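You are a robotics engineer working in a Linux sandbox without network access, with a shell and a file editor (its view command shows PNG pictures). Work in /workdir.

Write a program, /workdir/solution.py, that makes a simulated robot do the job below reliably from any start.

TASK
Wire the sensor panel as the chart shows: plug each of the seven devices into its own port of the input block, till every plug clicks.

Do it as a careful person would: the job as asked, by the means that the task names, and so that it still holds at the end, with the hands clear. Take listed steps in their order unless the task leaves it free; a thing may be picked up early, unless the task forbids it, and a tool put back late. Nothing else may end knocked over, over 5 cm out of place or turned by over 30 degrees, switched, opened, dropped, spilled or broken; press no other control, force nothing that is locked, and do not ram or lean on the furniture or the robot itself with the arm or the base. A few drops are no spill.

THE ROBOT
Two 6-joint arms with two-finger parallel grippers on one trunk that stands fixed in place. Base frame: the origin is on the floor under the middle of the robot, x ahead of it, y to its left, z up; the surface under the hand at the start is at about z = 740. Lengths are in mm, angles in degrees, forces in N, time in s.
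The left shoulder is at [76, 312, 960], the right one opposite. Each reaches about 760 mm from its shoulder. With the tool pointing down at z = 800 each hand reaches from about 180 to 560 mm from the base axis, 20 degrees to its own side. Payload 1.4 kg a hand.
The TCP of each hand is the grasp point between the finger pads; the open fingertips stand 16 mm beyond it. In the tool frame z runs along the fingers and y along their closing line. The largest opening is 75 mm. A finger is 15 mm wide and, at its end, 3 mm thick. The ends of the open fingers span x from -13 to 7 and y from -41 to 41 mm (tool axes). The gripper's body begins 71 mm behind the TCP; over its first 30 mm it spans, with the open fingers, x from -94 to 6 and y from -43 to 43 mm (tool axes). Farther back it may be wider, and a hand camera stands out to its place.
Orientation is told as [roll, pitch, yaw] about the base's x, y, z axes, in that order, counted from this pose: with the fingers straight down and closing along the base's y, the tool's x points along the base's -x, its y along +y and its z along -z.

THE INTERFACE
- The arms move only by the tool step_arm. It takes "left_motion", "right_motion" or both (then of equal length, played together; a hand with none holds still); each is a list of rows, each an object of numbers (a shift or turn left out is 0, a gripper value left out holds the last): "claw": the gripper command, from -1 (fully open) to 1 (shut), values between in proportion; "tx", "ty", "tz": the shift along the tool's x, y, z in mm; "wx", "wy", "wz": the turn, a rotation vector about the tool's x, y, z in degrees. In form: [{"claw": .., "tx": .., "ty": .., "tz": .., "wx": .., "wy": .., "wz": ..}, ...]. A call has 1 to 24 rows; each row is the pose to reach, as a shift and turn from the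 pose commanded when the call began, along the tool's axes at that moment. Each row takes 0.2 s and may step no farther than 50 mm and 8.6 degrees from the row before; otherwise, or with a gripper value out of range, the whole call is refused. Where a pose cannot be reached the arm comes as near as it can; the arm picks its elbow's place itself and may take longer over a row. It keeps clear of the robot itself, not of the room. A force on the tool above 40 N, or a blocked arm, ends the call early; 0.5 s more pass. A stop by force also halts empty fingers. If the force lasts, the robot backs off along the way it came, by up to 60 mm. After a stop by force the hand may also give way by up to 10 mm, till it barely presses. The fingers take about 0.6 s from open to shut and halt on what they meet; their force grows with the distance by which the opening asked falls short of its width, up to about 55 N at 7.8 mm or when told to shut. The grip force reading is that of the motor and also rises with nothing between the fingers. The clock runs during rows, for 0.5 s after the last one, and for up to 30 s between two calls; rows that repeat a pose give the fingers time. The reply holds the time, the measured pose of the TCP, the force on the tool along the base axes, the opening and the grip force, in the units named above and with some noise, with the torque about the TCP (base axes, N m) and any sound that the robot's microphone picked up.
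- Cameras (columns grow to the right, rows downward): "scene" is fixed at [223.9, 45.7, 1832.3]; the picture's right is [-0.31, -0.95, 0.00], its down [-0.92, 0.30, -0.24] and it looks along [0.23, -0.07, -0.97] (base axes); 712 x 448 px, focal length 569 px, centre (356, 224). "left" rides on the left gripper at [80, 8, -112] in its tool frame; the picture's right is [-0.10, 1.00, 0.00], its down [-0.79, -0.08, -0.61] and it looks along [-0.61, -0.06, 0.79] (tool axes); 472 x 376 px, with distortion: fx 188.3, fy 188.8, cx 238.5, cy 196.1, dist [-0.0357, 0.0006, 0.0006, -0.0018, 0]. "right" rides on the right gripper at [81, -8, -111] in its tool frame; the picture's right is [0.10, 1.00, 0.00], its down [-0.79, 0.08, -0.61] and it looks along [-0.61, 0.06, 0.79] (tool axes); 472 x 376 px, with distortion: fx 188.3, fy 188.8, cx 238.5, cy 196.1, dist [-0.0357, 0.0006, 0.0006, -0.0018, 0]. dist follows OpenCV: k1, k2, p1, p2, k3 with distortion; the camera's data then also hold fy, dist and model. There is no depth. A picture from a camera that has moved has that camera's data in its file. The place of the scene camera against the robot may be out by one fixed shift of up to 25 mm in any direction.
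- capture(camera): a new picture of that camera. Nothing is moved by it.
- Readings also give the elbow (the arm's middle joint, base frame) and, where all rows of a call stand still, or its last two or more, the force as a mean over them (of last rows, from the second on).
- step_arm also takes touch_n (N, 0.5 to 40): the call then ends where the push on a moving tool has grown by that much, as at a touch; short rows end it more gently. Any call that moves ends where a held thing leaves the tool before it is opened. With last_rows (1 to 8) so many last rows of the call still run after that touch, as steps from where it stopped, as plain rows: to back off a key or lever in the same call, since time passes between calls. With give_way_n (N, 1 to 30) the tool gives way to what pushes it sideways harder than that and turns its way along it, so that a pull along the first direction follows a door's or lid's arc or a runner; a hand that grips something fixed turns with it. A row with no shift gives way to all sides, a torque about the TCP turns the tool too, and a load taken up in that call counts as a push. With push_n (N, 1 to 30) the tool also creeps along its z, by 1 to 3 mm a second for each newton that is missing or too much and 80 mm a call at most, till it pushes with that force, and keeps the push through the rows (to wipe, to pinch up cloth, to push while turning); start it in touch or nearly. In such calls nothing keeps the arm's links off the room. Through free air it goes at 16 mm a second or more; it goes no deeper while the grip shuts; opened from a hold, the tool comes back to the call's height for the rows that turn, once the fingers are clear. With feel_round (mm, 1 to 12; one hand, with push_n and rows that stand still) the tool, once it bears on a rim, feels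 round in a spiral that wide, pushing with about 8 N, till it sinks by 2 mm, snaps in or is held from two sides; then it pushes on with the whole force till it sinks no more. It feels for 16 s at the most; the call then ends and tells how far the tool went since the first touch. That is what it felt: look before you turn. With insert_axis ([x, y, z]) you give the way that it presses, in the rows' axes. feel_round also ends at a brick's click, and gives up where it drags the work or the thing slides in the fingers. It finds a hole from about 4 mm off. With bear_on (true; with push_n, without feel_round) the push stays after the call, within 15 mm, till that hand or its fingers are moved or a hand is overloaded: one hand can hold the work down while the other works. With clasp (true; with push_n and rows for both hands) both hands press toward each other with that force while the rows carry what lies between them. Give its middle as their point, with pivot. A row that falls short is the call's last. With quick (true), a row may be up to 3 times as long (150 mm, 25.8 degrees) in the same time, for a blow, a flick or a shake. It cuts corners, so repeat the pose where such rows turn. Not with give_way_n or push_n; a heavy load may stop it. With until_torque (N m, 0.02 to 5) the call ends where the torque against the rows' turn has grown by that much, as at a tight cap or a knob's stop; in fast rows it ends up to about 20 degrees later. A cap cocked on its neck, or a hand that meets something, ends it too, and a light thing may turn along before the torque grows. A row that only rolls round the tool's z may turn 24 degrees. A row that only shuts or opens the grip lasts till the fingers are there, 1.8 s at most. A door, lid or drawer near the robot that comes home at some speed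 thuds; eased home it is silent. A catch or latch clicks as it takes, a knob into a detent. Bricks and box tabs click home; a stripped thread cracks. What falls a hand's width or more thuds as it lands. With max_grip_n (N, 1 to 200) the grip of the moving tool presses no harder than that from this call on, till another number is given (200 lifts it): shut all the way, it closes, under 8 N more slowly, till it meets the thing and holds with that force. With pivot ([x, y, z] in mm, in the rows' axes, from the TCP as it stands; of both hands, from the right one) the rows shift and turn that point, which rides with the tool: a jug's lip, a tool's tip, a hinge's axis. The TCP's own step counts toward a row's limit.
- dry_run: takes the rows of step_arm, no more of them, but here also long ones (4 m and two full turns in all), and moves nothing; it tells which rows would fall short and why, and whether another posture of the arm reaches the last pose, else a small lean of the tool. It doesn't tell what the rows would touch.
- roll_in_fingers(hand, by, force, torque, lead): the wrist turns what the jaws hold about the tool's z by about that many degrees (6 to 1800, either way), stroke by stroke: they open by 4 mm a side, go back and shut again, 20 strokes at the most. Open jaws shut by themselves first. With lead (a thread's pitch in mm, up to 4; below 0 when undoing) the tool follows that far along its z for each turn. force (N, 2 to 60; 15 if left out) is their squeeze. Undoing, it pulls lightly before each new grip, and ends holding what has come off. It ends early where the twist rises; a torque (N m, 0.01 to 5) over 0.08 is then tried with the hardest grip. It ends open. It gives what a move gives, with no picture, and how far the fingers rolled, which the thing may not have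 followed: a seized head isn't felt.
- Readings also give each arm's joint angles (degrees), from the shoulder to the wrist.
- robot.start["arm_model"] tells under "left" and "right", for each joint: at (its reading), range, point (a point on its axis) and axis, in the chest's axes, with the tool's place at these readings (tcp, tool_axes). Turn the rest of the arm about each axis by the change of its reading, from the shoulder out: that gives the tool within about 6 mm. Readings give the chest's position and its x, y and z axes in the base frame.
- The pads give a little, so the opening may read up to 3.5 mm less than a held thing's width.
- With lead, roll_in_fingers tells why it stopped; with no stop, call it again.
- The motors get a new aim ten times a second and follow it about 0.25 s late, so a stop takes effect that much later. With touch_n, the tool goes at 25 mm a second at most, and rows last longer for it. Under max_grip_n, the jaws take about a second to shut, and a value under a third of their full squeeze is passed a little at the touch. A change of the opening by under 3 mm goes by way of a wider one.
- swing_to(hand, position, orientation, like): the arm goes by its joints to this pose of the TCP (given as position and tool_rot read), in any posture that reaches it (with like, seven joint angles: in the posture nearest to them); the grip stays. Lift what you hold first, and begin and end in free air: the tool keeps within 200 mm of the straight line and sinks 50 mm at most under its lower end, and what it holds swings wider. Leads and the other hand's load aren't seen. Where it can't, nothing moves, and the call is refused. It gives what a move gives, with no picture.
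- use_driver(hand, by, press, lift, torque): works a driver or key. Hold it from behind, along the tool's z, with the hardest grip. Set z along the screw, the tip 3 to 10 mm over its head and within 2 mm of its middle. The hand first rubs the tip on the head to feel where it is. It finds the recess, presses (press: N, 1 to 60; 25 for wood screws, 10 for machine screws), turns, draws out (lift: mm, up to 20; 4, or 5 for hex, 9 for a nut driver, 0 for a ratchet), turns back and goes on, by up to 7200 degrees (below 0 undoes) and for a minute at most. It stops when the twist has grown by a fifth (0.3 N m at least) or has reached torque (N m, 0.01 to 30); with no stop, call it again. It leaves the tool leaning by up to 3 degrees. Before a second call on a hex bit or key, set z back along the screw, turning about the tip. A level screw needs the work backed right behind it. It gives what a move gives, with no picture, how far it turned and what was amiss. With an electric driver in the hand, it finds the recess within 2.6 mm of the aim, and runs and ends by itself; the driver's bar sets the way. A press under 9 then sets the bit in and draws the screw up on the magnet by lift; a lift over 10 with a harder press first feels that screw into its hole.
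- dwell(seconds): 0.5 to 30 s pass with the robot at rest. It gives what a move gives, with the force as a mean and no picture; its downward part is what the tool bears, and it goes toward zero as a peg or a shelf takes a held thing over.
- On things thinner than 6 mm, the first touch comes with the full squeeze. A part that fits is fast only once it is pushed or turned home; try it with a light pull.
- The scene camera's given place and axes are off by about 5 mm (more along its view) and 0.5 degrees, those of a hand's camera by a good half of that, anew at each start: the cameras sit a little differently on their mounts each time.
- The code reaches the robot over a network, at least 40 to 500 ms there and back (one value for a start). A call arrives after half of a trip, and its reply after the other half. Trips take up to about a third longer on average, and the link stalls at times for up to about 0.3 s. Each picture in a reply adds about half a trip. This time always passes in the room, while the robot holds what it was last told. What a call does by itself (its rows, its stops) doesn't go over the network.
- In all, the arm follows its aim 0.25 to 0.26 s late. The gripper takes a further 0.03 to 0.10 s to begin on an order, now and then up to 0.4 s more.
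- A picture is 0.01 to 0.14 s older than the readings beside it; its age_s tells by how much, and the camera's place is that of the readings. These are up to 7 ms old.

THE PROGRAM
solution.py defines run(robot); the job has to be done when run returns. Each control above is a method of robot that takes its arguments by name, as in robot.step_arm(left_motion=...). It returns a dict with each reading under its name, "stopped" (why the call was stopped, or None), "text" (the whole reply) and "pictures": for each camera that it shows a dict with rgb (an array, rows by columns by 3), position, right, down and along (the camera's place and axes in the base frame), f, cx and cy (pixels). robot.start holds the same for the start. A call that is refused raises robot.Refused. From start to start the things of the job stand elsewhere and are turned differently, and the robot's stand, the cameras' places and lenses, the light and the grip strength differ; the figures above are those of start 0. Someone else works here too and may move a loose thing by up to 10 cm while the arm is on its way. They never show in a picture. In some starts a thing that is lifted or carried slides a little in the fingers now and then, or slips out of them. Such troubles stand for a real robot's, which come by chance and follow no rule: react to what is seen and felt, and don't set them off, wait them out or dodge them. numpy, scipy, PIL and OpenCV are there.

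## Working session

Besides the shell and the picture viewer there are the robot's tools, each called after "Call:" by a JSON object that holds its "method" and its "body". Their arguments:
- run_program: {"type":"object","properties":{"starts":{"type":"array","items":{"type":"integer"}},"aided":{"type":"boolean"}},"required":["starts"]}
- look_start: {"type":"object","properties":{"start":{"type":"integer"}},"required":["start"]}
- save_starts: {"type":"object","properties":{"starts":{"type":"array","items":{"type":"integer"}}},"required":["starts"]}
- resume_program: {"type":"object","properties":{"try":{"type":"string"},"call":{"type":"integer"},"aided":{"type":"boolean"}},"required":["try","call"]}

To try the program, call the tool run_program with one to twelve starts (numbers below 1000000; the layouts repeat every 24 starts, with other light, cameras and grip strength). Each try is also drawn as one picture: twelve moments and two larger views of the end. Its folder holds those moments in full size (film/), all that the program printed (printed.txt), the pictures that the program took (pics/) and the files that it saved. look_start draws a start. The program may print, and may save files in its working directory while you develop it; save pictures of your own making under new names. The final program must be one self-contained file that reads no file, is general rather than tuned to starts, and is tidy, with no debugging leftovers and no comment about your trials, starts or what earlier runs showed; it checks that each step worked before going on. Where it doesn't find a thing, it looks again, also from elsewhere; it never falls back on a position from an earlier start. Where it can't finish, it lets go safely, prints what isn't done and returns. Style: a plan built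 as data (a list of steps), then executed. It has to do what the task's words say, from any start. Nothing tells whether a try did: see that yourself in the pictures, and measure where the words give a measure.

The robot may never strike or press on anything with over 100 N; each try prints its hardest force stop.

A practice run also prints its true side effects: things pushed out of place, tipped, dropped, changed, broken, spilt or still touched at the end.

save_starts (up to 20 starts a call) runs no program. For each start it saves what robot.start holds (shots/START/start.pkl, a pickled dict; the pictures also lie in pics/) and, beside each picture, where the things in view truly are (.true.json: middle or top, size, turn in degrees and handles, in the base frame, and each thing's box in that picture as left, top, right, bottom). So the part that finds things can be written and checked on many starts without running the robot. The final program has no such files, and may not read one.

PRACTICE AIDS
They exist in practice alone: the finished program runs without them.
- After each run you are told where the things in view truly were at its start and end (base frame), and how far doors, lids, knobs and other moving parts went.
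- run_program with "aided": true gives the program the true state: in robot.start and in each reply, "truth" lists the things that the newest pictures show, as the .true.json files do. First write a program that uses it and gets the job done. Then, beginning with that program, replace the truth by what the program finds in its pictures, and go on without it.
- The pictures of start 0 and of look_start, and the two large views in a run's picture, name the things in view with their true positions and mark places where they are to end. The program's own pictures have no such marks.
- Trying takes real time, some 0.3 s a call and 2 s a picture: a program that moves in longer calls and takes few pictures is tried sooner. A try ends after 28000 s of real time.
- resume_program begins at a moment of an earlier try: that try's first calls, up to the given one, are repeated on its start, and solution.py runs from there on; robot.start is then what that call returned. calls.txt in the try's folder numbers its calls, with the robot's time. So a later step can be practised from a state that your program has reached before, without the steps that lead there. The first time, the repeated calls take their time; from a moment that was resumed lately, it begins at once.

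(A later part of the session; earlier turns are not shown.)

```bash
cd /workdir; cat src/0_head.py src/1_job_data.py src/a_geometry.py src/b_view.py src/c_panel.py
```

```text
import functools
import itertools
import math
from dataclasses import dataclass, replace

import cv2
import numpy as np
from scipy.spatial import cKDTree
from scipy.spatial.distance import cdist
from scipy.spatial.transform import Rotation

# The chart's rows: device, port. Far ports come first, so that the hand never has to reach past a plugged lead.
WIRING = [('NETWORK', 'NET'), ('SUPPLY', '24 V'), ('BIN B', '1'), ('VACUUM', '2'), ('BIN A', '3'), ('BIN C', '5'), ('NEST', '6')]

TABLE_Z, AHEAD, MAX_GAP = 740.0, 460.0, 75.0


# ---------------------------------------------------------------- geometry

UP = np.array([0.0, 0.0, 1.0])
DOWN_POSE = np.diag([-1.0, 1.0, -1.0])


def unit(v):
    v = np.asarray(v, float)
    return v / (np.linalg.norm(v, axis=-1, keepdims=True) + 1e-12)


def rot(axis, degrees):
    return cv2.Rodrigues(unit(axis) * math.radians(degrees))[0]


def rotvec(R):
    return Rotation.from_matrix(R).as_rotvec()


def pose(R, p):
    T = np.eye(4)
    T[:3, :3], T[:3, 3] = R, p
    return T


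def inv(T):
    return pose(T[:3, :3].T, -T[:3, :3].T @ T[:3, 3])


def placed(T, points):
    return np.asarray(points, float) @ T[:3, :3].T + T[:3, 3]


def shifted(T, by):
    return pose(T[:3, :3], T[:3, 3] + by)


def nudged(T, d):
    """T shifted by d[:3] (mm) and turned about its own origin by d[3:] (radians), in the outer axes."""
    return pose(cv2.Rodrigues(np.asarray(d[3:], float))[0] @ T[:3, :3], T[:3, 3] + d[:3])


def difference(A, B):
    """The nudge that takes A to B."""
    return np.r_[B[:3, 3] - A[:3, 3], rotvec(B[:3, :3] @ A[:3, :3].T)]


def between(A, B, share):
    return nudged(A, share * difference(A, B))


def apart(A, B):
    """Distance (mm) and angle (degrees) between two poses."""
    d = difference(A, B)
    return np.linalg.norm(d[:3]), math.degrees(np.linalg.norm(d[3:]))


def squared_up(columns):
    u, _, vt = np.linalg.svd(np.array(columns, float).T)
    return u @ vt


def tool_axes(yaw, tilt):
    """At yaw 0 the hand's camera is on the robot's side of the fingers; a positive tilt lowers it."""
    return rot(UP, yaw) @ rot([0, 1, 0], -tilt) @ DOWN_POSE


def glide(A, B, most_mm, most_degrees):
    """Poses from just after A to B. Roll, tilt and yaw change evenly, so the wrist never turns round the back."""
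    mm = apart(A, B)[0]
    a, b = Rotation.from_matrix([A[:3, :3] @ DOWN_POSE, B[:3, :3] @ DOWN_POSE]).as_euler('xyz', degrees=True)
    count = max(1, math.ceil(max(mm / most_mm, np.linalg.norm(b - a) / most_degrees)))
    shares = np.arange(1, count + 1)[:, None] / count
    turns = Rotation.from_euler('xyz', a + shares * (b - a), degrees=True).as_matrix() @ DOWN_POSE
    return [pose(R, p) for R, p in zip(turns, A[:3, 3] + shares * (B[:3, 3] - A[:3, 3]))]


def heading(degrees, rise=0.0):
    a, b = np.broadcast_arrays(np.radians(degrees), np.radians(rise))
    return np.stack([np.cos(a) * np.cos(b), np.sin(a) * np.cos(b), np.sin(b)], -1)


def bearing_of(v):
    return math.degrees(math.atan2(v[1], v[0]))


def rise_of(v):
    return math.degrees(math.atan2(v[2], math.hypot(v[0], v[1])))


def grid(*ranges):
    return np.stack(np.meshgrid(*ranges, indexing='ij'), -1).reshape(-1, len(ranges)).astype(float)


def ramp(value, low, high):
    return np.clip((value - low) / (high - low), 0, 1)


# ---------------------------------------------------------------- pictures

def sample(image, uv):
    flat = uv.reshape(-1, 2).astype(np.float32)
    n = len(flat)
    flat = np.concatenate([flat, np.zeros((1024 - n % 1024, 2), np.float32)]).reshape(-1, 1024, 2)
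    out = cv2.remap(image, flat, None, cv2.INTER_LINEAR, borderMode=cv2.BORDER_REPLICATE)
    return out.reshape((-1,) + image.shape[2:])[:n].reshape(uv.shape[:-1] + image.shape[2:])


class View:
    """A picture and the pose T of its camera (camera axes: right, down, along)."""

    def __init__(self, picture):
        self.rgb = np.asarray(picture['rgb'])[:, :, :3].astype(np.float32)
        self.height, self.width = self.rgb.shape[:2]
        self.focus = np.array([picture['f'], picture.get('fy', picture['f'])])
        self.centre = np.array([picture['cx'], picture['cy']])
        self.distortion = [float(k) for k in picture.get('dist', [0] * 5)]
        self.told = pose(squared_up([picture['right'], picture['down'], picture['along']]), picture['position'])
        self.T = self.told
        self.blind = np.zeros((self.height, self.width), bool)
        r, g, b = np.moveaxis(self.rgb, 2, 0)
        total = r + g + b + 40
        self.channel = {'light': 0.5 * np.log(total), 'yellow': (r + g - 2 * b) / total, 'green': 3 * (g - r) / total}
        table = self.channel['yellow'] < -0.09
        self.table_level = float(np.median(b[table])) if table.sum() > 3000 else None
        self.table_tone = float(np.percentile(self.channel['yellow'][table], 30)) if table.sum() > 3000 else -0.2
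        self.tints = {}

    def project(self, points, T=None):
        T = self.T if T is None else T
        Q = (np.asarray(points, float) - T[:3, 3]) @ T[:3, :3]
        z = np.maximum(Q[..., 2], 1e-3)
        x, y = np.clip(Q[..., 0] / z, -2.5, 2.5), np.clip(Q[..., 1] / z, -2.5, 2.5)
        k1, k2, p1, p2, _ = self.distortion
        r2 = np.minimum(x * x + y * y, 6.0)
        g = 1 + k1 * r2 + k2 * r2 * r2
        x, y = x * g + 2 * p1 * x * y + p2 * (r2 + 2 * x * x), y * g + p1 * (r2 + 2 * y * y) + 2 * p2 * x * y
        return np.stack([x, y], -1) * self.focus + self.centre

    def shows(self, uv):
        u, v = np.round(uv[..., 0]).astype(int), np.round(uv[..., 1]).astype(int)
        inside = (u >= 2) & (u < self.width - 2) & (v >= 2) & (v < self.height - 2)
        return inside & ~self.blind[np.clip(v, 0, self.height - 1), np.clip(u, 0, self.width - 1)]

    def cover(self, bodies, grow, T=None):
        """Mask of the convex bodies (each a set of points), grown by so many pixels."""
        T = self.T if T is None else T
        mask = np.zeros(self.blind.shape, np.uint8)
        for body in bodies:
            uv = self.project(body[(body - T[:3, 3]) @ T[:3, 2] > 5], T)
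            if len(uv) > 2:
                cv2.fillConvexPoly(mask, cv2.convexHull(np.round(uv).astype(np.int32)), 1)
        return cv2.dilate(mask, cv2.getStructuringElement(cv2.MORPH_ELLIPSE, (2 * grow + 1,) * 2)) > 0


class Outline:
    """Points on the edges of a known body; a camera's pose is found by laying them on a picture's edges."""

    def __init__(self):
        self.rows, self.boxes = [], []

    def add(self, point, along, out, channel, sign, faces=(UP, -UP), part=''):
        """`sign` is 1 where the channel is higher inside the body, -1 where it is lower, 0 where either may be."""
        self.rows.append((point, along, out, *faces, channel, sign, part))

    def add_box(self, low, high, channel, sign, spacing):
        low, high, eye = np.array(low, float), np.array(high, float), np.eye(3)
        self.boxes.append((low, high))
        for i, sj, sk in itertools.product(range(3), (-1, 1), (-1, 1)):
            face_j, face_k = sj * eye[(i + 1) % 3], sk * eye[(i + 2) % 3]
            count = round((high[i] - low[i]) / spacing)
            for step in range(1, count):
                point = (low + high) / 2 + (high - low) * ((step / count - 0.5) * eye[i] + (face_j + face_k) / 2)
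                self.add(point, eye[i], face_j + face_k, channel, sign, (face_j, face_k))

    def add_dark_disc(self, centre, radius, part=''):
        for out in heading(np.arange(0, 360, 30)):
            self.add(centre + radius * out, np.cross(UP, out), out, 'light', -1, part=part)

    def finish(self):
        (self.point, self.along, self.out, self.face1, self.face2,
         self.channel, self.sign, self.part) = (np.array(column) for column in zip(*self.rows))
        return self

    def distance(self, points):
        """From the body's boxes; below zero inside one."""
        points, nearest = np.ascontiguousarray(points.T, np.float32), np.inf
        for low, high in np.array(self.boxes, np.float32)[..., None]:
            beyond = np.maximum(low - points, points - high)
            nearest = np.minimum(nearest, np.sqrt((np.maximum(beyond, 0) ** 2).sum(0)) + np.minimum(beyond.max(0), 0))
        return nearest

    def hides(self, eye, points):
        points, hidden = np.ascontiguousarray(points.T, np.float32), False
        per_mm = 1 / (eye[:, None].astype(np.float32) - points + np.float32(1e-4))
        for low, high in np.array(self.boxes, np.float32)[..., None]:
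            a, b = (low + 0.3 - points) * per_mm, (high - 0.3 - points) * per_mm
            hidden = hidden | (np.maximum(np.minimum(a, b).max(0), 0) < np.minimum(np.maximum(a, b).min(0), 1))
        return hidden

    def match(self, view, T, reach, without=()):
        """The points in sight, their pixels and normals, how far off along these an edge is seen, and whether one is."""
        ray = unit(T[:3, 3] - self.point)
        f1, f2 = (ray * self.face1).sum(1), (ray * self.face2).sum(1)
        use = np.where(self.sign == 0, np.maximum(f1, f2) > 0.05, (f1 * f2 < 0) & (np.maximum(f1, f2) > 0.2))
        uv = view.project(self.point, T)
        use &= view.shows(uv) & (ray @ T[:3, 2] < -0.3) & ~np.isin(self.part, list(without))
        use[use] = ~self.hides(T[:3, 3], self.point[use])
        index, uv = np.flatnonzero(use), uv[use]
        normal = unit(view.project(self.point[index] + 0.5 * self.along[index], T) - uv)[:, ::-1] * [1, -1]
        normal *= np.sign(((view.project(self.point[index] + 0.5 * self.out[index], T) - uv) * normal).sum(1))[:, None]
        steps = np.arange(-reach - 1.5, reach + 1.6, 0.5)
        spots = uv[:, None] + normal[:, None] * steps[:, None]
        profile = np.zeros(spots.shape[:2], np.float32)
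        for name, image in view.channel.items():
            rows = self.channel[index] == name
            profile[rows] = sample(image, spots[rows])
        drop, sign = profile[:, :-4] - profile[:, 4:], self.sign[index][:, None]
        drop = np.where(sign == 0, np.abs(drop), drop * sign)
        middle = drop[:, 1:-1]
        peak = (middle >= drop[:, :-2]) & (middle > drop[:, 2:]) & (middle > 0.045)
        score = peak * np.sqrt(np.abs(middle)) * (1 - 0.5 * (steps[3:-3] / reach) ** 2)
        i, k = np.arange(len(index)), score.argmax(1)
        a, b, c = drop[i, k], drop[i, k + 1], drop[i, k + 2]
        offset = steps[k + 3] + 0.25 * (a - c) / np.minimum(a - 2 * b + c, -1e-6)
        return index, uv, normal, offset, (score[i, k] > 0) & view.shows(spots[i, k + 3])

    def track(self, view, T, reaches, spread, without=()):
        """The fitted camera pose, the share of edge points that it explains, and its information matrix."""
        start, prior = T, np.repeat(spread, 3) ** -2.0
        for reach in reaches:
            index, uv, normal, offset, found = self.match(view, T, reach, without)
            if found.sum() < 25:
                return start, 0.0, np.zeros((6, 6))
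            points, seen, normal = self.point[index[found]], (uv + normal * offset[:, None])[found], normal[found]
            now = view.project(points, T)
            error = ((seen - now) * normal).sum(1)
            J = np.stack([((view.project(points, nudged(T, d)) - now) * normal).sum(1) for d in np.eye(6) * 1e-4], 1) * 1e4
            moved, step = difference(start, T), np.zeros(6)
            for _ in range(4):
                weight = 0.5 / (1 + ((error - J @ step) / max(0.4, 0.25 * reach)) ** 2) ** 2
                information = J.T @ (J * weight[:, None])
                step = np.linalg.solve(information + np.diag(prior), J.T @ (weight * error) - prior * moved)
            T = nudged(T, step)
        return T, float((np.abs(error - J @ step) < 0.8).sum() / len(index)), information


# ---------------------------------------------------------------- the panel
# Panel frame: origin on the table under the panel's middle, x away from the robot, y to the left.

PLATE, BLOCK = (104.6, 184.5), (95.2, 51.5)        # half sizes
DEVICE_HALF_WIDTH, DEVICE_FROM, DEVICE_TO = 14.9, 113.0, 181.5
PLATE_TOP = 8.3
BOX_TOP, SOCKET_TOP = PLATE_TOP + 22.0, PLATE_TOP + 27.6
DEVICE_SOCKET_Y, PORT_Y = 127.9, 21.0
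BORE = {'yellow': 4.2, 'green': 5.05, 'black': 5.9}
DEVICES = {'NETWORK': (72, 1, 'green'), 'BIN A': (24, 1, 'yellow'), 'BIN B': (-24, 1, 'yellow'), 'BIN C': (-72, 1, 'yellow'),
           'SUPPLY': (72, -1, 'black'), 'NEST': (24, -1, 'yellow'), 'VACUUM': (-24, -1, 'yellow')}
PORTS = {'NET': (72, 1, 'green'), '1': (24, 1, 'yellow'), '3': (-24, 1, 'yellow'), '5': (-72, 1, 'yellow'),
         '24 V': (72, -1, 'black'), '2': (24, -1, 'yellow'), '6': (-72, -1, 'yellow')}
SOCKETS = {name: np.array([x, side * y, SOCKET_TOP])
           for table, y in ((DEVICES, DEVICE_SOCKET_Y), (PORTS, PORT_Y)) for name, (x, side, _) in table.items()}
CAP = np.array([-24, -PORT_Y, PLATE_TOP + 32.7])


def device_box(name):
    x, side, _ = DEVICES[name]
    near, far = sorted([side * DEVICE_FROM, side * DEVICE_TO])
    return np.array([x - DEVICE_HALF_WIDTH, near, PLATE_TOP]), np.array([x + DEVICE_HALF_WIDTH, far, BOX_TOP])


def panel_outline():
    outline = Outline()
    outline.add_box([-PLATE[0], -PLATE[1], 0], [*PLATE, PLATE_TOP], 'yellow', 1, 5)
    outline.add_box([-BLOCK[0], -BLOCK[1], PLATE_TOP], [*BLOCK, BOX_TOP], 'light', 0, 5)
    for name, (x, side, colour) in DEVICES.items():
        channel, sign = ('light', -1) if colour == 'black' else (colour, 1)
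        outline.add_box(*device_box(name), channel, sign, 4)
        for edge, y in itertools.product((-1, 1), np.linspace(145, 177, 8)):
            outline.add([x + 8.3 * edge, side * y, BOX_TOP + 0.2], [0, 1, 0], [edge, 0, 0], channel, -sign)
    for name, (_, _, colour) in {**DEVICES, **PORTS}.items():
        outline.add_dark_disc(SOCKETS[name], BORE[colour], name)
    outline.add_dark_disc(CAP, 9.1)
    for x, y in itertools.product((-96, 96), (-90, 90)):
        outline.add_dark_disc(np.array([x, y, PLATE_TOP]), 3.35)
    return outline.finish()


PANEL = panel_outline()


def panel_pattern(points):
    """Weights of table, yellow and green at these points of the panel's plan."""
    x, y = points[..., 0], points[..., 1]
    beyond = np.maximum(np.abs(x) - PLATE[0], np.abs(y) - PLATE[1])
    weights = np.stack([np.where(beyond < 0, -1.0, 0.5 * (beyond < 25)), -1.0 * (beyond < 0), 0.0 * x], -1)
    for name, (_, _, colour) in DEVICES.items():
        low, high = device_box(name)
        if colour != 'black':
            weights[(x > low[0]) & (x < high[0]) & (y > low[1]) & (y < high[1]), 1 if colour == 'yellow' else 2] = 3.0
    return weights.astype(np.float32)


def find_panel(view, table_z):
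    """Searches a whole picture for the panel. Gives the camera's pose in the panel frame, share and information."""
    cell, eye = 4.0, view.told[:3, 3]
    xs, ys = eye[0] + np.arange(-500, 501, cell), eye[1] + np.arange(-600, 601, cell)
    uv = view.project(grid(xs, ys, [table_z + 0.7 * BOX_TOP]).reshape(len(xs), len(ys), 3), view.told)
    yellow, green = sample(view.channel['yellow'], uv), sample(view.channel['green'], uv)
    plan = np.dstack([ramp(-yellow, 0.08, 0.16), ramp(yellow, 0.25, 0.45), ramp(green, 0.3, 0.5) * (yellow > -0.1)])
    plan = (plan * view.shows(uv)[..., None]).astype(np.float32)
    span = np.arange(-232, 233, cell)
    cells = grid(span, span, [0]).reshape(len(span), len(span), 3)
    guesses = []
    for turn in range(-32, 33, 4):
        score = cv2.matchTemplate(plan, panel_pattern(cells @ rot(UP, turn)), cv2.TM_CCORR)
        i, j = np.unravel_index(score.argmax(), score.shape)
        guesses.append((score[i, j], turn, xs[i] - span[0], ys[j] - span[0]))
    _, turn, x, y = max(guesses)
    return lock_on_panel(view, inv(pose(rot(UP, turn), [x, y, table_z])) @ view.told)


def lock_on_panel(view, T, without=()):
    """Fits the panel's outline from a rough pose, starting again from poses near it until the fit is clear."""
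    random = np.random.default_rng(0)
    in_sight = PANEL.point[view.shows(view.project(PANEL.point, T))]
    middle = pose(np.eye(3), in_sight.mean(0) if len(in_sight) else np.zeros(3))
    best = (T, 0.0, np.zeros((6, 6)))
    for attempt in range(16):
        jolt = random.normal(size=6) * [5, 5, 8, 0.05, 0.05, 0.03] * (attempt > 0)
        guess = nudged(middle, jolt) @ inv(middle) @ (best[0] if attempt % 2 else T)
        fit = PANEL.track(view, guess, [12, 12, 10, 8, 8, 6, 6, 5, 4, 3, 2, 2], (20, 0.08), without)
        best = max(best, fit, key=lambda fit: fit[1])
        if best[1] > 0.7:
            break
    return best
```

```bash
cd /workdir; cat src/d_hand.py src/e_plugs.py src/f_chain.py
```

```text
# ---------------------------------------------------------------- the hand's shape (tool frame)

PAD = np.array([0.0, 0.0, 11.0])        # the point between the pads that is put on a plug's axis
FINGER_Z = [-52, -40, -32, -25, -20, -12, -8, 0, 3, 13, 16]
FINGER_BACK = [-92, -48, -36, -31.8, -28.8, -24, -21.7, -16.5, -14.6, -5.2, -3]     # x of the slanted edge
FINGER_THICKNESS = [25, 19.2, 15.9, 12.9, 10.8, 7.4, 6.6, 5.1, 4.6, 2.8, 2.5]
FINGER_FRONT = 7.0      # x of the straight edge, on the camera's side


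def hand_silhouette(gap):
    """Convex pieces of the gripper that its own camera sees."""
    def piece(outline, side=1, offset=0.0):
        return np.array([[FINGER_FRONT, side * (offset + y), z] for y, z in outline], float)
    pieces = [piece([(-37, -63), (37, -63), (38, -90), (20, -101), (20, -112), (-20, -112), (-20, -101), (-38, -90)])]
    for side in (-1, 1):
        pieces.append(np.vstack([piece([(0, 16), (3, 16), (7.4, -12), (0, -12)], side, gap / 2), [-25, side * gap / 2, -12]]))
        pieces.append(np.vstack([piece([(0, -12), (7.4, -12), (21, -42), (25, -62), (10, -80), (0, -80)], side, gap / 2),
                                 [[-25, side * gap / 2, -12], [-60, side * gap / 2, -60]]]))
    return pieces


def finger_outline(gap):
    outline, faces = Outline(), ([1, 0, 0], [-1, 0, 0])
    for side in (-1, 1):
        def outer(z):
            return np.array([FINGER_FRONT, side * (gap / 2 + np.interp(z, FINGER_Z, FINGER_THICKNESS)), z])

        def inner(z):
            return np.array([np.interp(z, FINGER_Z, FINGER_BACK), side * gap / 2, z])

        for edge, out, lowest in ((outer, side, -39), (inner, -side, -31)):
            for z in np.arange(lowest, 13, 1.5):
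                outline.add(edge(z), unit(edge(z + 0.3) - edge(z - 0.3)), [0, out, 0], 'light', -1, faces)
        for y in (0.3, 0.8, 1.3):
            outline.add([FINGER_FRONT, side * (gap / 2 + y), 14.6], [0, 1, 0], UP, 'light', -1, faces)
    return outline.finish()


@functools.lru_cache
def hand_balls(gap):
    """Balls (x, y, z, radius) that fill the fingers, the gripper's body, the wrist and the camera on its stalk."""
    balls = [[x, y, z, 12] for x, y, z in grid([-82, -57, -32, -6], [-31, -10, 10, 31], [-76, -95])]
    balls += [[-44, 0, -130, 35], [-44, 0, -167, 45], [-44, 0, -230, 45], [87, -6, -119, 15], [87, 6, -119, 15]]
    balls += [[x, 0, -128, 10] for x in (5, 25, 45, 65)] + [[-94, y, -71, 0] for y in (-43, -21, 0, 21, 43)]
    for side, z in itertools.product((-1, 1), (16, 13, 8, 3, -4, -12, -22, -32, -42, -52)):
        back, thickness = np.interp(z, FINGER_Z, FINGER_BACK), np.interp(z, FINGER_Z, FINGER_THICKNESS)
        for x in np.linspace(back, FINGER_FRONT, 2 + int((FINGER_FRONT - back) / 12)):
            taper = np.interp(x, [back, FINGER_FRONT], [0.6 if z > -50 else 1, 1])
            balls += [[x, side * (gap / 2 + y), z, 0] for y in (0, thickness * taper)]
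    return np.array(balls, float)


# ---------------------------------------------------------------- plugs and cables

PLUG_LENGTH, BODY_FROM, BODY_TO, BODY_RADIUS, REST_HEIGHT = 54.0, 22.0, 40.0, 7.6, 8.0
CABLE_RADIUS, CABLE_LENGTH, CABLE_STEP = 2.3, 295.0, 7.0


def plug_radius(back):
    """Radius of a plug so far behind its tip: nose, nut, coloured body, taper, cable."""
    return np.interp(back, [0, 10.9, 11, BODY_FROM - 0.1, BODY_FROM, BODY_TO, PLUG_LENGTH], [5, 5, 9, 9, BODY_RADIUS, BODY_RADIUS, CABLE_RADIUS + 0.5])


def plug_probes():
    """Places on and beside a plug (back from the tip, sideways), and whether they should have its colour."""
    probes = []
    for back in np.arange(25, 53, 3.0):
        radius = plug_radius(back)
        probes += [(back, side * (radius - 1.5), 1) for side in (-1, 1)] + [(back, side * (radius + 1.5), -1) for side in (-1, 1)]
    for side in (-4.5, -1.5, 1.5, 4.5):
        probes += [(BODY_FROM + step, side, 1) for step in (1.5, 3.5)] + [(BODY_FROM - step, side, -1) for step in (1.5, 3.5)]
    probes += [(back, 0, 1) for back in (30, 38, 46, 55)] + [(back, side * 12, -1) for back in (28, 42) for side in (-1, 1)]
    return np.array(probes).T


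PROBE_BACK, PROBE_SIDE, PROBE_SIGN = plug_probes()
PROBE_RISE = np.sqrt(np.maximum(plug_radius(np.maximum(PROBE_BACK, BODY_FROM)) ** 2 - PROBE_SIDE ** 2, 0)) * (PROBE_BACK < BODY_FROM + 4)


@dataclass(eq=False)
class Plug:
    colour: str
    tip: np.ndarray
    axis: np.ndarray        # the way the nose points
    score: float = 0.0
    cable: np.ndarray = None        # points along its cable

    def at(self, back):
        return self.tip - np.multiply.outer(back, self.axis)


def tint(view, colour, widened=False):
    """Per pixel: 0.5 where it has this colour, -0.5 where it has not; and whether the pixel can tell."""
    if (colour, widened) not in view.tints:
        r, g, b = np.moveaxis(view.rgb, 2, 0)
        if colour == 'yellow':
            level = ramp(view.channel['yellow'], 0.05, 0.5)
        elif colour == 'green':
            level = ramp((g - np.maximum(r, 0.8 * b)) / (r + g + b + 40), 0.02, 0.18)
        else:
            bright = (view.rgb.max(2) + 1.5 * np.maximum(b - r, 0)) / view.table_level
            around = cv2.morphologyEx(cv2.blur(bright, (3, 3)), cv2.MORPH_CLOSE, np.ones((27, 27)))       # allows for shadows
            level = 1 - ramp(bright / np.clip(around, 0.55, 1.5), 0.33, 0.65)
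        alike = [device_box(name) for name in DEVICES if colour in (DEVICES[name][2], 'black')]
        alike += [PANEL.boxes[1]] * (colour == 'black')
        known = ~view.blind & ~(view.cover([grid(*zip(low, high + [0, 0, 4])) for low, high in alike], 2) & (level > 0.2))
        known[[0, -1]] = known[:, [0, -1]] = False
        level = cv2.dilate(level * known, np.ones((3, 3))) if widened else level
        view.tints[colour, widened] = np.dstack([(level - 0.5) * known, known]).astype(np.float32)
    return view.tints[colour, widened]


def probe_plugs(view, colour, tips, axes):
    """How well each probe of each supposed plug agrees with the picture, and whether it is in sight."""
    toward = view.T[:3, 3] - (tips - 30 * axes)
    side = unit(np.cross(axes, toward))
    points = (tips[:, None] - PROBE_BACK[:, None] * axes[:, None] + PROBE_SIDE[:, None] * side[:, None]
              + PROBE_RISE[:, None] * np.cross(side, axes)[:, None])
    seen = sample(tint(view, colour), view.project(points))
    clear = ~PANEL.hides(view.T[:3, 3], tips - 30 * axes)[:, None]
    return 2 * seen[..., 0] * PROBE_SIGN * clear, seen[..., 1] * clear


def plug_evidence(views, colour, tips, axes):
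    """Agreement (up to 1) of the probes on each plug and of those beside it; what few pictures show counts for less."""
    groups = np.stack([PROBE_SIGN > 0, PROBE_SIGN < 0], 1).astype(np.float32)
    agreement, count = 0.0, 0.3 * groups.sum(0)
    for view in views:
        agrees, known = probe_plugs(view, colour, tips, axes)
        agreement, count = agreement + agrees @ groups, count + known @ groups
    return agreement / count


def plug_score(views, plug):
    evidence = plug_evidence(views, plug.colour, plug.tip[None], plug.axis[None])
    return float(min(evidence.mean(), evidence.min() + 0.25))


def climb(score, start, spread, rounds=9, count=160):
    """Cross-entropy search for the highest score near `start`."""
    random = np.random.default_rng(0)
    mean, covariance = np.array(start, float), np.diag(np.square(spread))
    for _ in range(rounds):
        trials = random.multivariate_normal(mean, covariance, count)
        best = trials[np.argsort(score(trials))[-count // 8:]]
        covariance = 0.25 * covariance + 0.75 * (best - mean).T @ (best - mean) / len(best)
        mean = best.mean(0)
    return mean


def fit_plug(views, plug, shift=3.0, turn=8.0):
    """The plug's pose refined against the pictures. It can't lie in the table, and mostly lies on it."""
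    def unpack(trials):
        axes = heading(trials[:, 3], trials[:, 4])
        return trials[:, :3] + 30 * axes, axes

    def score(trials):
        tips, axes = unpack(trials)
        lowest = np.min([tips[:, 2] - back * axes[:, 2] - radius for back, radius in ((2, 4), (12, 8), (36, 7.6))], 0)
        return plug_evidence(views, plug.colour, tips, axes).mean(1) - 0.006 * np.minimum(np.abs(lowest), 4 - np.minimum(lowest, 0))

    start = [*plug.at(30), bearing_of(plug.axis), rise_of(plug.axis)]
    tips, axes = unpack(climb(score, start, [shift] * 3 + [turn] * 2)[None])
    fitted = Plug(plug.colour, tips[0], axes[0])
    fitted.score = plug_score(views, fitted)
    if abs(fitted.axis[2] - 0.07) < 0.1 and fitted.at(30)[2] < REST_HEIGHT + 2:
        fitted.axis = unit(fitted.axis * [1, 1, 0])
        fitted.tip = np.array([*fitted.tip[:2], REST_HEIGHT])
    return fitted


def slide_plug(view, plug, directions, spread, turn=0.0):
    """The plug shifted along these directions only, and turned about the vertical, to where one picture shows it."""
    spread = np.r_[spread, max(turn, 1e-3)]

    def unpack(trials):
        axes = heading(bearing_of(plug.axis) + trials[:, -1], rise_of(plug.axis))
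        return plug.at(30) + trials[:, :-1] @ directions + 30 * axes, axes

    def score(trials):
        return plug_evidence([view], plug.colour, *unpack(trials)).mean(1) - ((trials / spread) ** 2).sum(1) / 150

    best = climb(score, np.zeros(len(spread)), spread, rounds=6, count=120)[None]
    tips, axes = unpack(best)
    return Plug(plug.colour, tips[0], axes[0], score(best)[0])


def is_credible(views, plug):
    """A loose plug is seen from two places, rests on something, and a cable leaves it."""
    spine = plug.at(np.arange(2, PLUG_LENGTH, 5))
    room = np.minimum(PANEL.distance(spine), spine[:, 2]) - plug_radius(np.arange(2, PLUG_LENGTH, 5))
    return (plug.score > 0.3 and -4 < room.min() < 14 and sum(plug_score([view], plug) > 0.25 for view in views) >= 2
            and cable_evidence(views, plug.colour, plug.at(np.array([56.0, 60, 64]))).mean() > 0.1)


def find_plugs(views, colour, area, seated):
    """The plugs of one colour over these points (x, y) of the table, other than the seated ones."""
    seeds = np.vstack([np.c_[area, np.full(len(area), z)] for z in np.arange(REST_HEIGHT, 50, 5.5)])
    cross = np.array([[0, 0, 0], [4.5, 0, 0], [-4.5, 0, 0], [0, 4.5, 0], [0, -4.5, 0]])
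    for offsets, needed in ((cross[:1], 0.1), (cross, 0.15)):
        seen = sum(sample(tint(view, colour), view.project(seeds[:, None] + offsets)).mean(1) for view in views)
        level = seen[:, 0] / (seen[:, 1] + 0.5)
        seeds, level = seeds[level > needed], level[level > needed]
    seeds = seeds[np.argsort(-level)]
    seeds = seeds[PANEL.distance(seeds) > 5]
    axes = heading(*grid(np.arange(0, 360, 15), [0, -22]).T)
    guesses = []
    while len(seeds) and len(guesses) < 150:
        scores = plug_evidence(views, colour, seeds[0] + 32 * axes, axes).mean(1)
        guesses.append(Plug(colour, seeds[0] + 32 * axes[scores.argmax()], axes[scores.argmax()], scores.max()))
        seeds = seeds[np.linalg.norm(seeds - seeds[0], axis=1) > 6]
    plugs = []

    def is_new(plug):
        return all(np.linalg.norm(other.at(np.arange(20, 54, 4)) - plug.at(32), axis=1).min() > least
                   for others, least in ((plugs, 11), (seated, 15)) for other in others)

    for guess in sorted(guesses, key=lambda plug: -plug.score)[:40]:
        if guess.score > 0.2 and is_new(guess):
            plug = fit_plug(views, guess)
            if is_new(plug) and is_credible(views, plug):
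                plugs.append(plug)
    return plugs


def cable_evidence(views, colour, points):
    """Above zero where the pictures agree that a cable of this colour may be."""
    total, count = 0.0, 0.0
    for view in views:
        level, known = sample(tint(view, colour, widened=True), view.project(points)).T
        known = known * ~PANEL.hides(view.T[:3, 3], points)
        total, count = total + known * np.clip(4 * level + 0.6, -1.4, 1.0), count + known
    return total / np.maximum(count, 3)


def trace_cable(views, plug, others):
    """Follows a plug's cable through the pictures. Gives (evidence, path) for each of the other plugs it may end at."""
    step, width = CABLE_STEP, 120
    bends = np.vstack([[0, 0], 0.2 * heading(np.arange(0, 360, 60))[:, :2], 0.45 * heading(np.arange(0, 360, 30))[:, :2]])
    paths, ways, scores = plug.at(PLUG_LENGTH) + grid(*[[-1.5, 0, 1.5]] * 3)[:, None], np.tile(-plug.axis, (27, 1)), np.zeros(27)
    endings = {}
    for count in range(1, int((CABLE_LENGTH + 30) / step)):
        across = unit(np.cross(ways, [0.01, 0.02, 1]))
        turned = unit(ways[:, None] + bends[:, :1] * across[:, None] + bends[:, 1:] * np.cross(ways, across)[:, None]).reshape(-1, 3)
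        parent = np.repeat(np.arange(len(ways)), len(bends))
        points = paths[parent, -1] + step * turned
        points[:, 2] = np.maximum(points[:, 2], CABLE_RADIUS)
        turned = unit(points - paths[parent, -1])
        total = scores[parent] + cable_evidence(views, plug.colour, points) - 2.5 * ((turned - ways[parent]) ** 2).sum(1)
        order = np.argsort(-total)
        cells = np.round(points[order] / 3.5) @ [1e6, 1e3, 1]
        keep = order[np.sort(np.unique(cells, return_index=True)[1])[:width]]
        paths, ways, scores = np.concatenate([paths[parent[keep]], points[keep, None]], 1), turned[keep], total[keep]
        if count * step > CABLE_LENGTH - 35:
            for number, other in enumerate(others):
                arrived = (np.linalg.norm(paths[:, -1] - other.at(PLUG_LENGTH), axis=1) < 7) & (ways @ other.axis > 0.6)
                if other is not plug and arrived.any() and scores[arrived][0] / count > endings.get(number, (-9,))[0]:
                    endings[number] = (scores[arrived][0] / count, paths[arrived][0])
    return endings, (scores[0] / count, paths[0])


# ---------------------------------------------------------------- the arms

class Chain:
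    """An arm's kinematics in the base frame."""

    JOINTS = [0, 1, 3, 4, 5, 6]

    def __init__(self, start, side):
        model, chest = start['arm_model'][side], np.array(start['chest position'])
        self.at = np.array(model['at'])[self.JOINTS]
        self.low, self.high = np.array(model['range'])[self.JOINTS].T
        self.point = np.array(model['point'])[self.JOINTS] + chest
        self.axis = unit(model['axis'])[self.JOINTS]
        self.tool = pose(squared_up(model['tool_axes']), model['tcp'] + chest)

    def forward(self, q):
        """The tool's pose, and a point and the direction of each joint's axis."""
        R, p = np.eye(3), np.zeros(3)
        points, axes = [], []
        for axis, point, angle in zip(self.axis, self.point, np.radians(q - self.at)):
            points.append(R @ point + p)
            axes.append(R @ axis)
            turn = cv2.Rodrigues(axis * angle)[0]
            p, R = p + R @ (point - turn @ point), R @ turn
        return pose(R, p) @ self.tool, np.array(points), np.array(axes)

    def solve(self, T, q, margin):
        """Joint angles for T, at least `margin` degrees within their ranges, and by how much they miss it."""
        low, high = self.low + margin, self.high - margin
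        low[2] += 5 * margin        # a stretched elbow positions poorly
        q = np.clip(q, low, high)
        for _ in range(25):
            F, points, axes = self.forward(q)
            error = np.r_[T[:3, 3] - F[:3, 3], 200 * cv2.Rodrigues(T[:3, :3] @ F[:3, :3].T)[0].ravel()]
            if np.linalg.norm(error) < 0.1:
                break
            J = np.vstack([np.cross(axes, F[:3, 3] - points).T, 200 * axes.T])
            step = np.degrees(np.linalg.solve(J.T @ J + 30 * np.eye(6), J.T @ error))
            q = np.clip(q + step / max(1, np.abs(step).max() / 25), low, high)
        return q, np.linalg.norm(error)
```

```bash
cd /workdir; cat src/g_arm.py src/h_bench.py
```

```text
class Arm:
    """One arm. Its readings are off by degrees, so each picture of the panel teaches a model of where it truly is.

    Poses that go in and out of this class are true ones, in the panel's frame.
    """

    LINK_MASS = np.array([1.5, 1.0, 0.45, 0.35, 0.8])
    YIELD = np.degrees(1 / np.array([80, 80, 80, 40, 10, 10]))      # degrees per N m
    MOST_LEAD = 120.0       # an aim that is farther from the hand counts as a blocked arm
    IDLE_FRICTION = np.array([0.42, 0.33, 0.38, 0.68, 0.72, 0.78])      # degrees by which an unloaded joint trails its aim
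    # Prior spread of the model: the panel's place; each joint's offset, flex under load and play; the camera's mount.
    SPREAD = np.r_[25, 25, 8, 0.008, 0.008, 0.08, np.radians([1, 1.5, 1.5, 3, 3, 3]), np.radians([0.01, 0.15, 0.3, 0.8, 0.8, 0.01]),
                   np.radians([0.15] * 6), [1.5] * 3, [0.005] * 3]

    def __init__(self, robot, side):
        self.robot, self.side, self.sign = robot, side, 1 if side == 'left' else -1
        self.chain = Chain(robot.start, side)
        self.base = pose(np.eye(3), [-AHEAD, 0, -TABLE_Z])      # the robot's base in the panel's frame
        self.model, self.sightings, self.drift = np.zeros(len(self.SPREAD)), [], np.zeros(6)
        self.sag, self.stickiness = np.zeros(6), np.ones(6)
        self.table_level = 120.0
        self.aim, self.aim_is_sure, self.clicked = None, False, False
        self.take(robot.start)
        self.rest = np.array([0.0, 20, 115, 60, 90, 0])
        self.told_mount = self.mount = inv(self.reading) @ View(robot.start['pictures'][side]).told

    def take(self, reply):
        turn = Rotation.from_euler('xyz', reply[self.side + '_tool_rot'], degrees=True).as_matrix()
        self.reading = pose(turn @ DOWN_POSE, reply[self.side + '_position'])
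        self.aim = self.reading if self.aim is None else self.aim
        self.gap = reply[self.side + '_finger_gap']
        self.joints = list(reply[self.side + '_joint angles'])
        self.q = self.chain.solve(self.reading, np.array(self.joints)[Chain.JOINTS], 0)[0]
        self.trail = self.chain.solve(self.aim, self.q, 0)[0] - self.q

    # ---- where the hand truly is

    def load(self, q):
        """Rough torque of the arm's weight on each joint."""
        F, P, A = self.chain.forward(q)
        lever = np.array([(P[1] + P[2]) / 2, (P[2] + P[3]) / 2, (P[3] + P[4]) / 2, P[4], 0.7 * P[5] + 0.3 * F[:3, 3]]) - P[:, None]
        reach = lever[..., 0] * A[:, None, 1] - lever[..., 1] * A[:, None, 0]
        return np.triu(reach, -1) @ self.LINK_MASS * 9.81e-3

    def camera(self, q, play, with_jacobian=False):
        m, load = self.model, self.load(q)
        F, P, A = self.chain.forward(q + np.degrees(m[6:12] + m[12:18] * load + m[18:24] * play))
        B = nudged(np.eye(4), m[:6]) @ self.base
        C = B @ F @ self.mount @ nudged(np.eye(4), m[24:])
        if not with_jacobian:
            return C
        A, R, eye, zero = A @ B[:3, :3].T, C[:3, :3], np.eye(3), np.zeros((3, 3))
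        joints = np.vstack([np.cross(A, C[:3, 3] - placed(B, P)).T, A.T])
        return C, np.hstack([np.block([[eye, np.cross(eye, C[:3, 3] - m[:3]).T], [zero, eye]]),
                             joints, joints * load, joints * play, np.block([[R, zero], [zero, R]])])

    def learn(self, T, information):
        covariance = 0.4 * np.linalg.inv(information + 1e-6 * np.eye(6)) + np.diag([0.5] * 3 + [0.003] * 3) ** 2
        self.sightings.append((self.q, self.play(), T, np.linalg.inv(covariance)))
        for _ in range(4 if len(self.sightings) < 4 else 1):
            H = np.diag(self.SPREAD ** -2.0)
            g = -H @ self.model
            for q, play, seen, weight in self.sightings[:8] + self.sightings[8:][-60:]:
                C, J = self.camera(q, play, True)
                error = difference(C, seen)
                weight = weight / (1 + (len(self.sightings) > 3) * (error @ weight @ error) / 25)
                H, g = H + J.T @ weight @ J, g + J.T @ weight @ error
            self.model = self.model + np.linalg.solve(H, g)

    def play(self):
        return np.clip(self.trail / 0.5, -1, 1)

    def tool(self, q=None):
        camera = self.camera(self.q, self.play()) if q is None else self.camera(q, np.zeros(6))
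        return nudged(camera, self.drift) @ inv(self.mount)

    def joints_for(self, T, q=None, margin=4.0):
        """Joint readings that put the tool at T, or None."""
        q = self.q if q is None else q
        for allowed in (30, 5, 1):
            q, miss = self.chain.solve(self.chain.forward(q)[0] @ inv(self.tool(q)) @ T, q, margin)
            if miss > allowed:
                return None
        return q

    # ---- looking

    def snapshot(self):
        view = View(self.robot.capture(camera=self.side)['pictures'][self.side])
        view.blind = view.cover(hand_silhouette(self.gap), 2, self.mount)
        view.table_level = self.table_level = view.table_level or self.table_level
        q = self.chain.solve(view.told @ inv(self.told_mount), self.q, 0)[0]
        self.q, self.trail = q, self.trail + self.q - q
        return view

    def look(self, without=()):
        """A picture with the true pose of its camera; `without` names sockets that are plugged."""
        view = self.snapshot()
        expected = self.camera(self.q, self.play())
        if len(self.sightings) < 4:
            T, share, information = lock_on_panel(view, expected, without)
        else:
            spread = (3, 0.015) if len(self.sightings) < 8 else (1.2, 0.005)
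            T, share, information = PANEL.track(view, expected, [5, 4, 3, 2, 2], spread, without)
            if 0 < share < 0.5:
                wider = PANEL.track(view, expected, [12, 10, 8, 6, 4, 3, 2, 2], (6, 0.03), without)
                T, share, information = wider if wider[1] > share + 0.15 else (T, share, information)
        view.locked, self.drift = share > (0.6 if len(self.sightings) < 4 else 0.42), np.zeros(6)
        if view.locked:
            self.learn(T, information)
            self.drift = difference(self.camera(self.q, self.play()), T)
        view.T = nudged(self.camera(self.q, self.play()), self.drift)
        note(f'look {self.side} share {share:.2f} surprise', difference(expected, T) * [1, 1, 1, 57.3, 57.3, 57.3]); keep(self, view) #DEV
        return view

    def find_fingers(self, views):
        """Corrects the camera's mount from pictures of the open fingers. Tells whether they were seen."""
        outline, fits = finger_outline(self.gap), []
        for view in views:
            view.blind = np.zeros_like(view.blind)
            fits.append(outline.track(view, self.told_mount, [9, 8, 6, 5, 4, 3, 2, 2], (3, 0.004)))
        offsets = [difference(self.told_mount, T) for T, share, _ in fits if share > 0.6]
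        note('fingers', [(round(f[1], 2), difference(self.told_mount, f[0])[:3]) for f in fits]) #DEV
        if offsets:
            self.mount = nudged(self.told_mount, np.median(offsets, 0))
        return bool(offsets)

    # ---- moving

    def confirm_aim(self):
        """Rows count from the robot's commanded pose, which no reading tells. A swing to where the hand is sets it."""
        angles = Rotation.from_matrix(self.reading[:3, :3] @ DOWN_POSE).as_euler('xyz', degrees=True)
        try:
            reply = self.robot.swing_to(hand=self.side, position=self.reading[:3, 3].tolist(), orientation=angles.tolist(), like=self.joints)
        except self.robot.Refused as why:
            note('swing refused', why) #DEV
            return
        self.aim, self.aim_is_sure = self.reading, not reply['stopped']
        self.take(reply)

    def send(self, aims, gap=None, **options):
        """Plays the aims (poses as the robot reads them), split into rows of allowed length. Returns the last reply."""
        poses = [self.aim]
        for aim in aims:
            last, (mm, degrees) = poses[-1], apart(poses[-1], aim)
            parts = math.ceil(max(mm / 48, degrees / 8.3, 1e-6))
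            poses += [between(last, aim, (i + 1) / parts) for i in range(parts)]
        for first in range(1, len(poses), 24):
            part = poses[first:first + 24]
            rows = [dict(zip(('tx', 'ty', 'tz', 'wx', 'wy', 'wz'), np.r_[D[:3, 3], np.degrees(rotvec(D[:3, :3]))].round(4).tolist()))
                    for D in inv(self.aim) @ np.array(part)]
            if gap is not None:
                rows = [{**row, 'claw': float(np.clip(1 - 2 * gap / MAX_GAP, -1, 1))} for row in rows]
            reply = self.robot.step_arm(**{self.side + '_motion': rows}, **options)
            reply['cut'] = bool(reply['stopped']) or 'out of reach' in reply['text']
            self.aim, self.aim_is_sure = (None, False) if reply['cut'] else (part[-1], self.aim_is_sure)
            self.take(reply)
            self.clicked = self.clicked or 'snap' in reply['text']
            if reply['cut']:
                break
        return reply

    def friction(self, q, torque=0.0):
        """Degrees by which each joint trails a moving aim."""
        return self.stickiness * (self.IDLE_FRICTION + 0.16 * self.YIELD * np.abs(self.load(q) + torque))

    def aim_at(self, q):
        return self.chain.forward(np.clip(q + self.sag, self.chain.low + 1, self.chain.high - 1))[0]

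    def follow(self, path, gap=None, speed=1.0, free=True, **options):
        """Goes through the joint waypoints, each joint's aim leading by its friction. `free`: it ends in free air."""
        if not self.aim_is_sure:
            self.confirm_aim()
        aims, before = [], self.q
        for q in path:
            step = q - before
            mm, degrees = apart(self.chain.forward(before)[0], self.chain.forward(q)[0])
            count = max(1, math.ceil(max(mm / 42, degrees / 7.5, np.abs(step).max() / 9) / speed))
            way = np.clip(step / 0.12, -1, 1)
            lead = way * self.friction(q)
            aims += [self.aim_at(before + share * step + lead) for share in np.arange(1, count + 1) / count]
            before = q
        reply = self.send(aims + aims[-1:], gap, **options)
        miss = np.clip(before - self.q, -1, 1)
        note('  follow', int(free), 'miss', before - self.q, 'way', way.round(), 'sag', self.sag, 'stick', self.stickiness, 'q', self.q.round(), 'F', reply[self.side + '_ft_force']); _dump(('move', dict(call=_DEV['calls'], side=self.side, free=free, cut=reply['cut'], q=self.q, goal=before, way=way, step=step, trail=self.trail, load=self.load(self.q), F=reply[self.side + '_ft_force']))) #DEV
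        if free and not reply['cut']:
            self.sag = np.clip(0.9 * self.sag + 0.45 * miss, -1.5, 1.5)
            self.stickiness = np.clip(self.stickiness + 0.08 * miss * way, 0.6, 1.6)
        return reply

    def leaning(self, T, point, force):
        """The aim that holds the tool at T while its `point` presses with this force: the joints are springs."""
        q = self.joints_for(T, margin=1.0)
        q = self.q if q is None else q
        F, origins, axes = self.chain.forward(q)
        torque = np.cross(axes, placed(F, point) - origins) @ (self.base[:3, :3].T @ force) / 1000
        aims = (self.aim_at(q + share * self.YIELD * torque) for share in np.arange(1, 0, -0.04))
        return next((aim for aim in aims if apart(aim, self.reading)[0] < self.MOST_LEAD), self.aim)

    def ease_through(self, aims, rows):
        stops = [self.aim, *aims]
        return self.send([between(a, b, share) for a, b in zip(stops, aims) for share in np.arange(1, rows + 1) / rows] + aims[-1:] * 2)

    def relax(self):
        return self.ease_through([self.aim_at(self.q)], 3)

    def straight(self, A, B, q):
        """Joint waypoints along the straight line from A to B, or None."""
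        path = []
        for T in glide(A, B, 40, 15):
            q = self.joints_for(T, q, margin=2.5)
            if q is None:
                return None
            path.append(q)
        return path

    def line(self, T, **options):
        """Goes straight to T. Tells whether the move ran to its end."""
        path = self.straight(self.tool(), T, self.q)
        if path is None: note('line unreachable') #DEV
        return path is not None and not self.follow(path, **options)['cut']

    def grip(self, gap, **options):
        return self.send([self.aim] * 3, gap, **options)


# ---------------------------------------------------------------- what stands in the way

SEATED_DEPTH, TETHER = 11.0, 240.0


def colour_of(socket):
    return {**DEVICES, **PORTS}[socket][2]


def standing(socket):
    return Plug(colour_of(socket), SOCKETS[socket] - SEATED_DEPTH * UP, -UP)


def arch(a, b):
    """The likely course of a cable from plug a to plug b."""
    s = np.linspace(0, 1, 40)[:, None]
    ends = a.at(PLUG_LENGTH), b.at(PLUG_LENGTH)
    curves = [(1 - s) ** 3 * ends[0] + 3 * (1 - s) ** 2 * s * (ends[0] - pull * a.axis) + 3 * (1 - s) * s ** 2 * (ends[1] - pull * b.axis)
              + s ** 3 * ends[1] for pull in range(20, 200, 15)]
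    return min(curves, key=lambda curve: abs(np.linalg.norm(np.diff(curve, axis=0), axis=1).sum() - CABLE_LENGTH))


class Bench:
    """The table as last seen: the panel, the plugs and cables, and tall things such as the chart."""

    CELL = 4.0
    XS, YS = np.arange(-320, 400, CELL), np.arange(-600, 601, CELL)
    CELLS = grid(XS, YS, [0]).reshape(len(XS), len(YS), 3)
    ON_PANEL = (np.abs(CELLS[..., :2]) < np.add(PLATE, 12)).all(2)

    def __init__(self):
        self.plugged = []
        self.arches = {}
        self.loose = {1: [], -1: []}
        self.failed_grips = []
        self.seen_bare = np.zeros(self.ON_PANEL.shape, bool)
        self.note_table([])
        self.arrange()

    def note_table(self, views):
        """Whatever is beyond the panel and has never shown the table's blue counts as a tall thing."""
        for view in views:
            uv = view.project(self.CELLS)
            self.seen_bare |= (sample(view.channel['yellow'], uv) < view.table_tone / 2) & view.shows(uv)
        bare = cv2.morphologyEx(self.seen_bare.astype(np.uint8), cv2.MORPH_OPEN, np.ones((2, 2)), borderValue=0)
        self.top = cv2.morphologyEx(bare | self.ON_PANEL, cv2.MORPH_CLOSE, np.ones((9, 9))) > 0
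        tall = (~self.top & (self.CELLS[..., 0] > PLATE[0] + 45)).astype(np.uint8)
        self.from_tall = self.CELL * (cv2.distanceTransform(1 - tall, cv2.DIST_L2, 5) - cv2.distanceTransform(tall, cv2.DIST_L2, 5))
        self.from_edge = self.CELL * cv2.distanceTransform((self.top & ~self.ON_PANEL).astype(np.uint8), cv2.DIST_L2, 5)

    def lookup(self, plan, points):
        return sample(plan, (points[..., 1::-1] - [self.YS[0], self.XS[0]]) / self.CELL)

    def arrange(self, but=None):
        """Gathers the obstacles, leaving out one plug and its cable."""
        def tree(parts):
            return cKDTree(np.vstack([[0, 0, -500], *parts]))
        backs, loose = np.arange(6, 50, 5.0), [plug for plug in self.loose[1] + self.loose[-1] if plug is not but]
        cables = np.vstack([[0, 0, -500], *[plug.cable for plug in loose], *self.arches.values()])
        if but is not None:
            cables = cables[cdist(cables, but.cable[:22]).min(1) > 7]
        self.fixed = tree([standing(socket).at(backs) for socket in self.plugged] + [centre - 7 * UP for centre in [*SOCKETS.values(), CAP]])
        self.movable, self.bendable = tree([plug.at(backs) for plug in loose]), tree([cables])

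    def lift(self, plug):
        """Forgets a plug that the hand has taken, with the rest of its lead."""
        for side, plugs in self.loose.items():
            self.loose[side] = [other for other in plugs if other is not plug and np.linalg.norm(other.at(PLUG_LENGTH) - plug.cable[-1]) > 8]
        self.arrange()

    def room(self, poses, balls):
        """For each pose of these balls: their distance from fixed things, from loose plugs and from cables (up to 20 mm)."""
        poses, nearest = np.array(poses), np.full((3, len(poses)), 20.0)
        for radius in np.unique(balls[:, 3]):
            some = balls[balls[:, 3] == radius, :3]
            points = (some @ poses[:, :3, :3].transpose(0, 2, 1) + poses[:, None, :3, 3]).reshape(-1, 3)
            fingertip = np.tile((some[:, 2] > 0) & (radius == 0), len(poses))      # these may graze
            fixed, movable, bendable = (tree.query(points, distance_upper_bound=radius + 29)[0] for tree in (self.fixed, self.movable, self.bendable))
            from_tall = self.lookup(self.from_tall, points)
            fixed = np.min([np.minimum(points[:, 2], PANEL.distance(points)) + 6 * fingertip, fixed - 8.5 + 3 * fingertip,
                            np.maximum(from_tall, (points[:, 2] - 70 + 2 * from_tall) / 2.2) - 6], 0)
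            distances = np.array([fixed, movable - 8, bendable - CABLE_RADIUS]) - radius
            nearest = np.minimum(nearest, distances.reshape(3, len(poses), -1).min(2))
        return nearest.T

    def crowding(self, poses, balls, margins):
        """For each pose a cost that grows as the balls come nearer than the margins; about 10 at a touch."""
        short = np.maximum(1 - self.room(poses, balls) / margins, 0)
        return (np.minimum(short, [99, 2, 1.5]) ** 2) @ [16.0, 5.0, 1.5]
```

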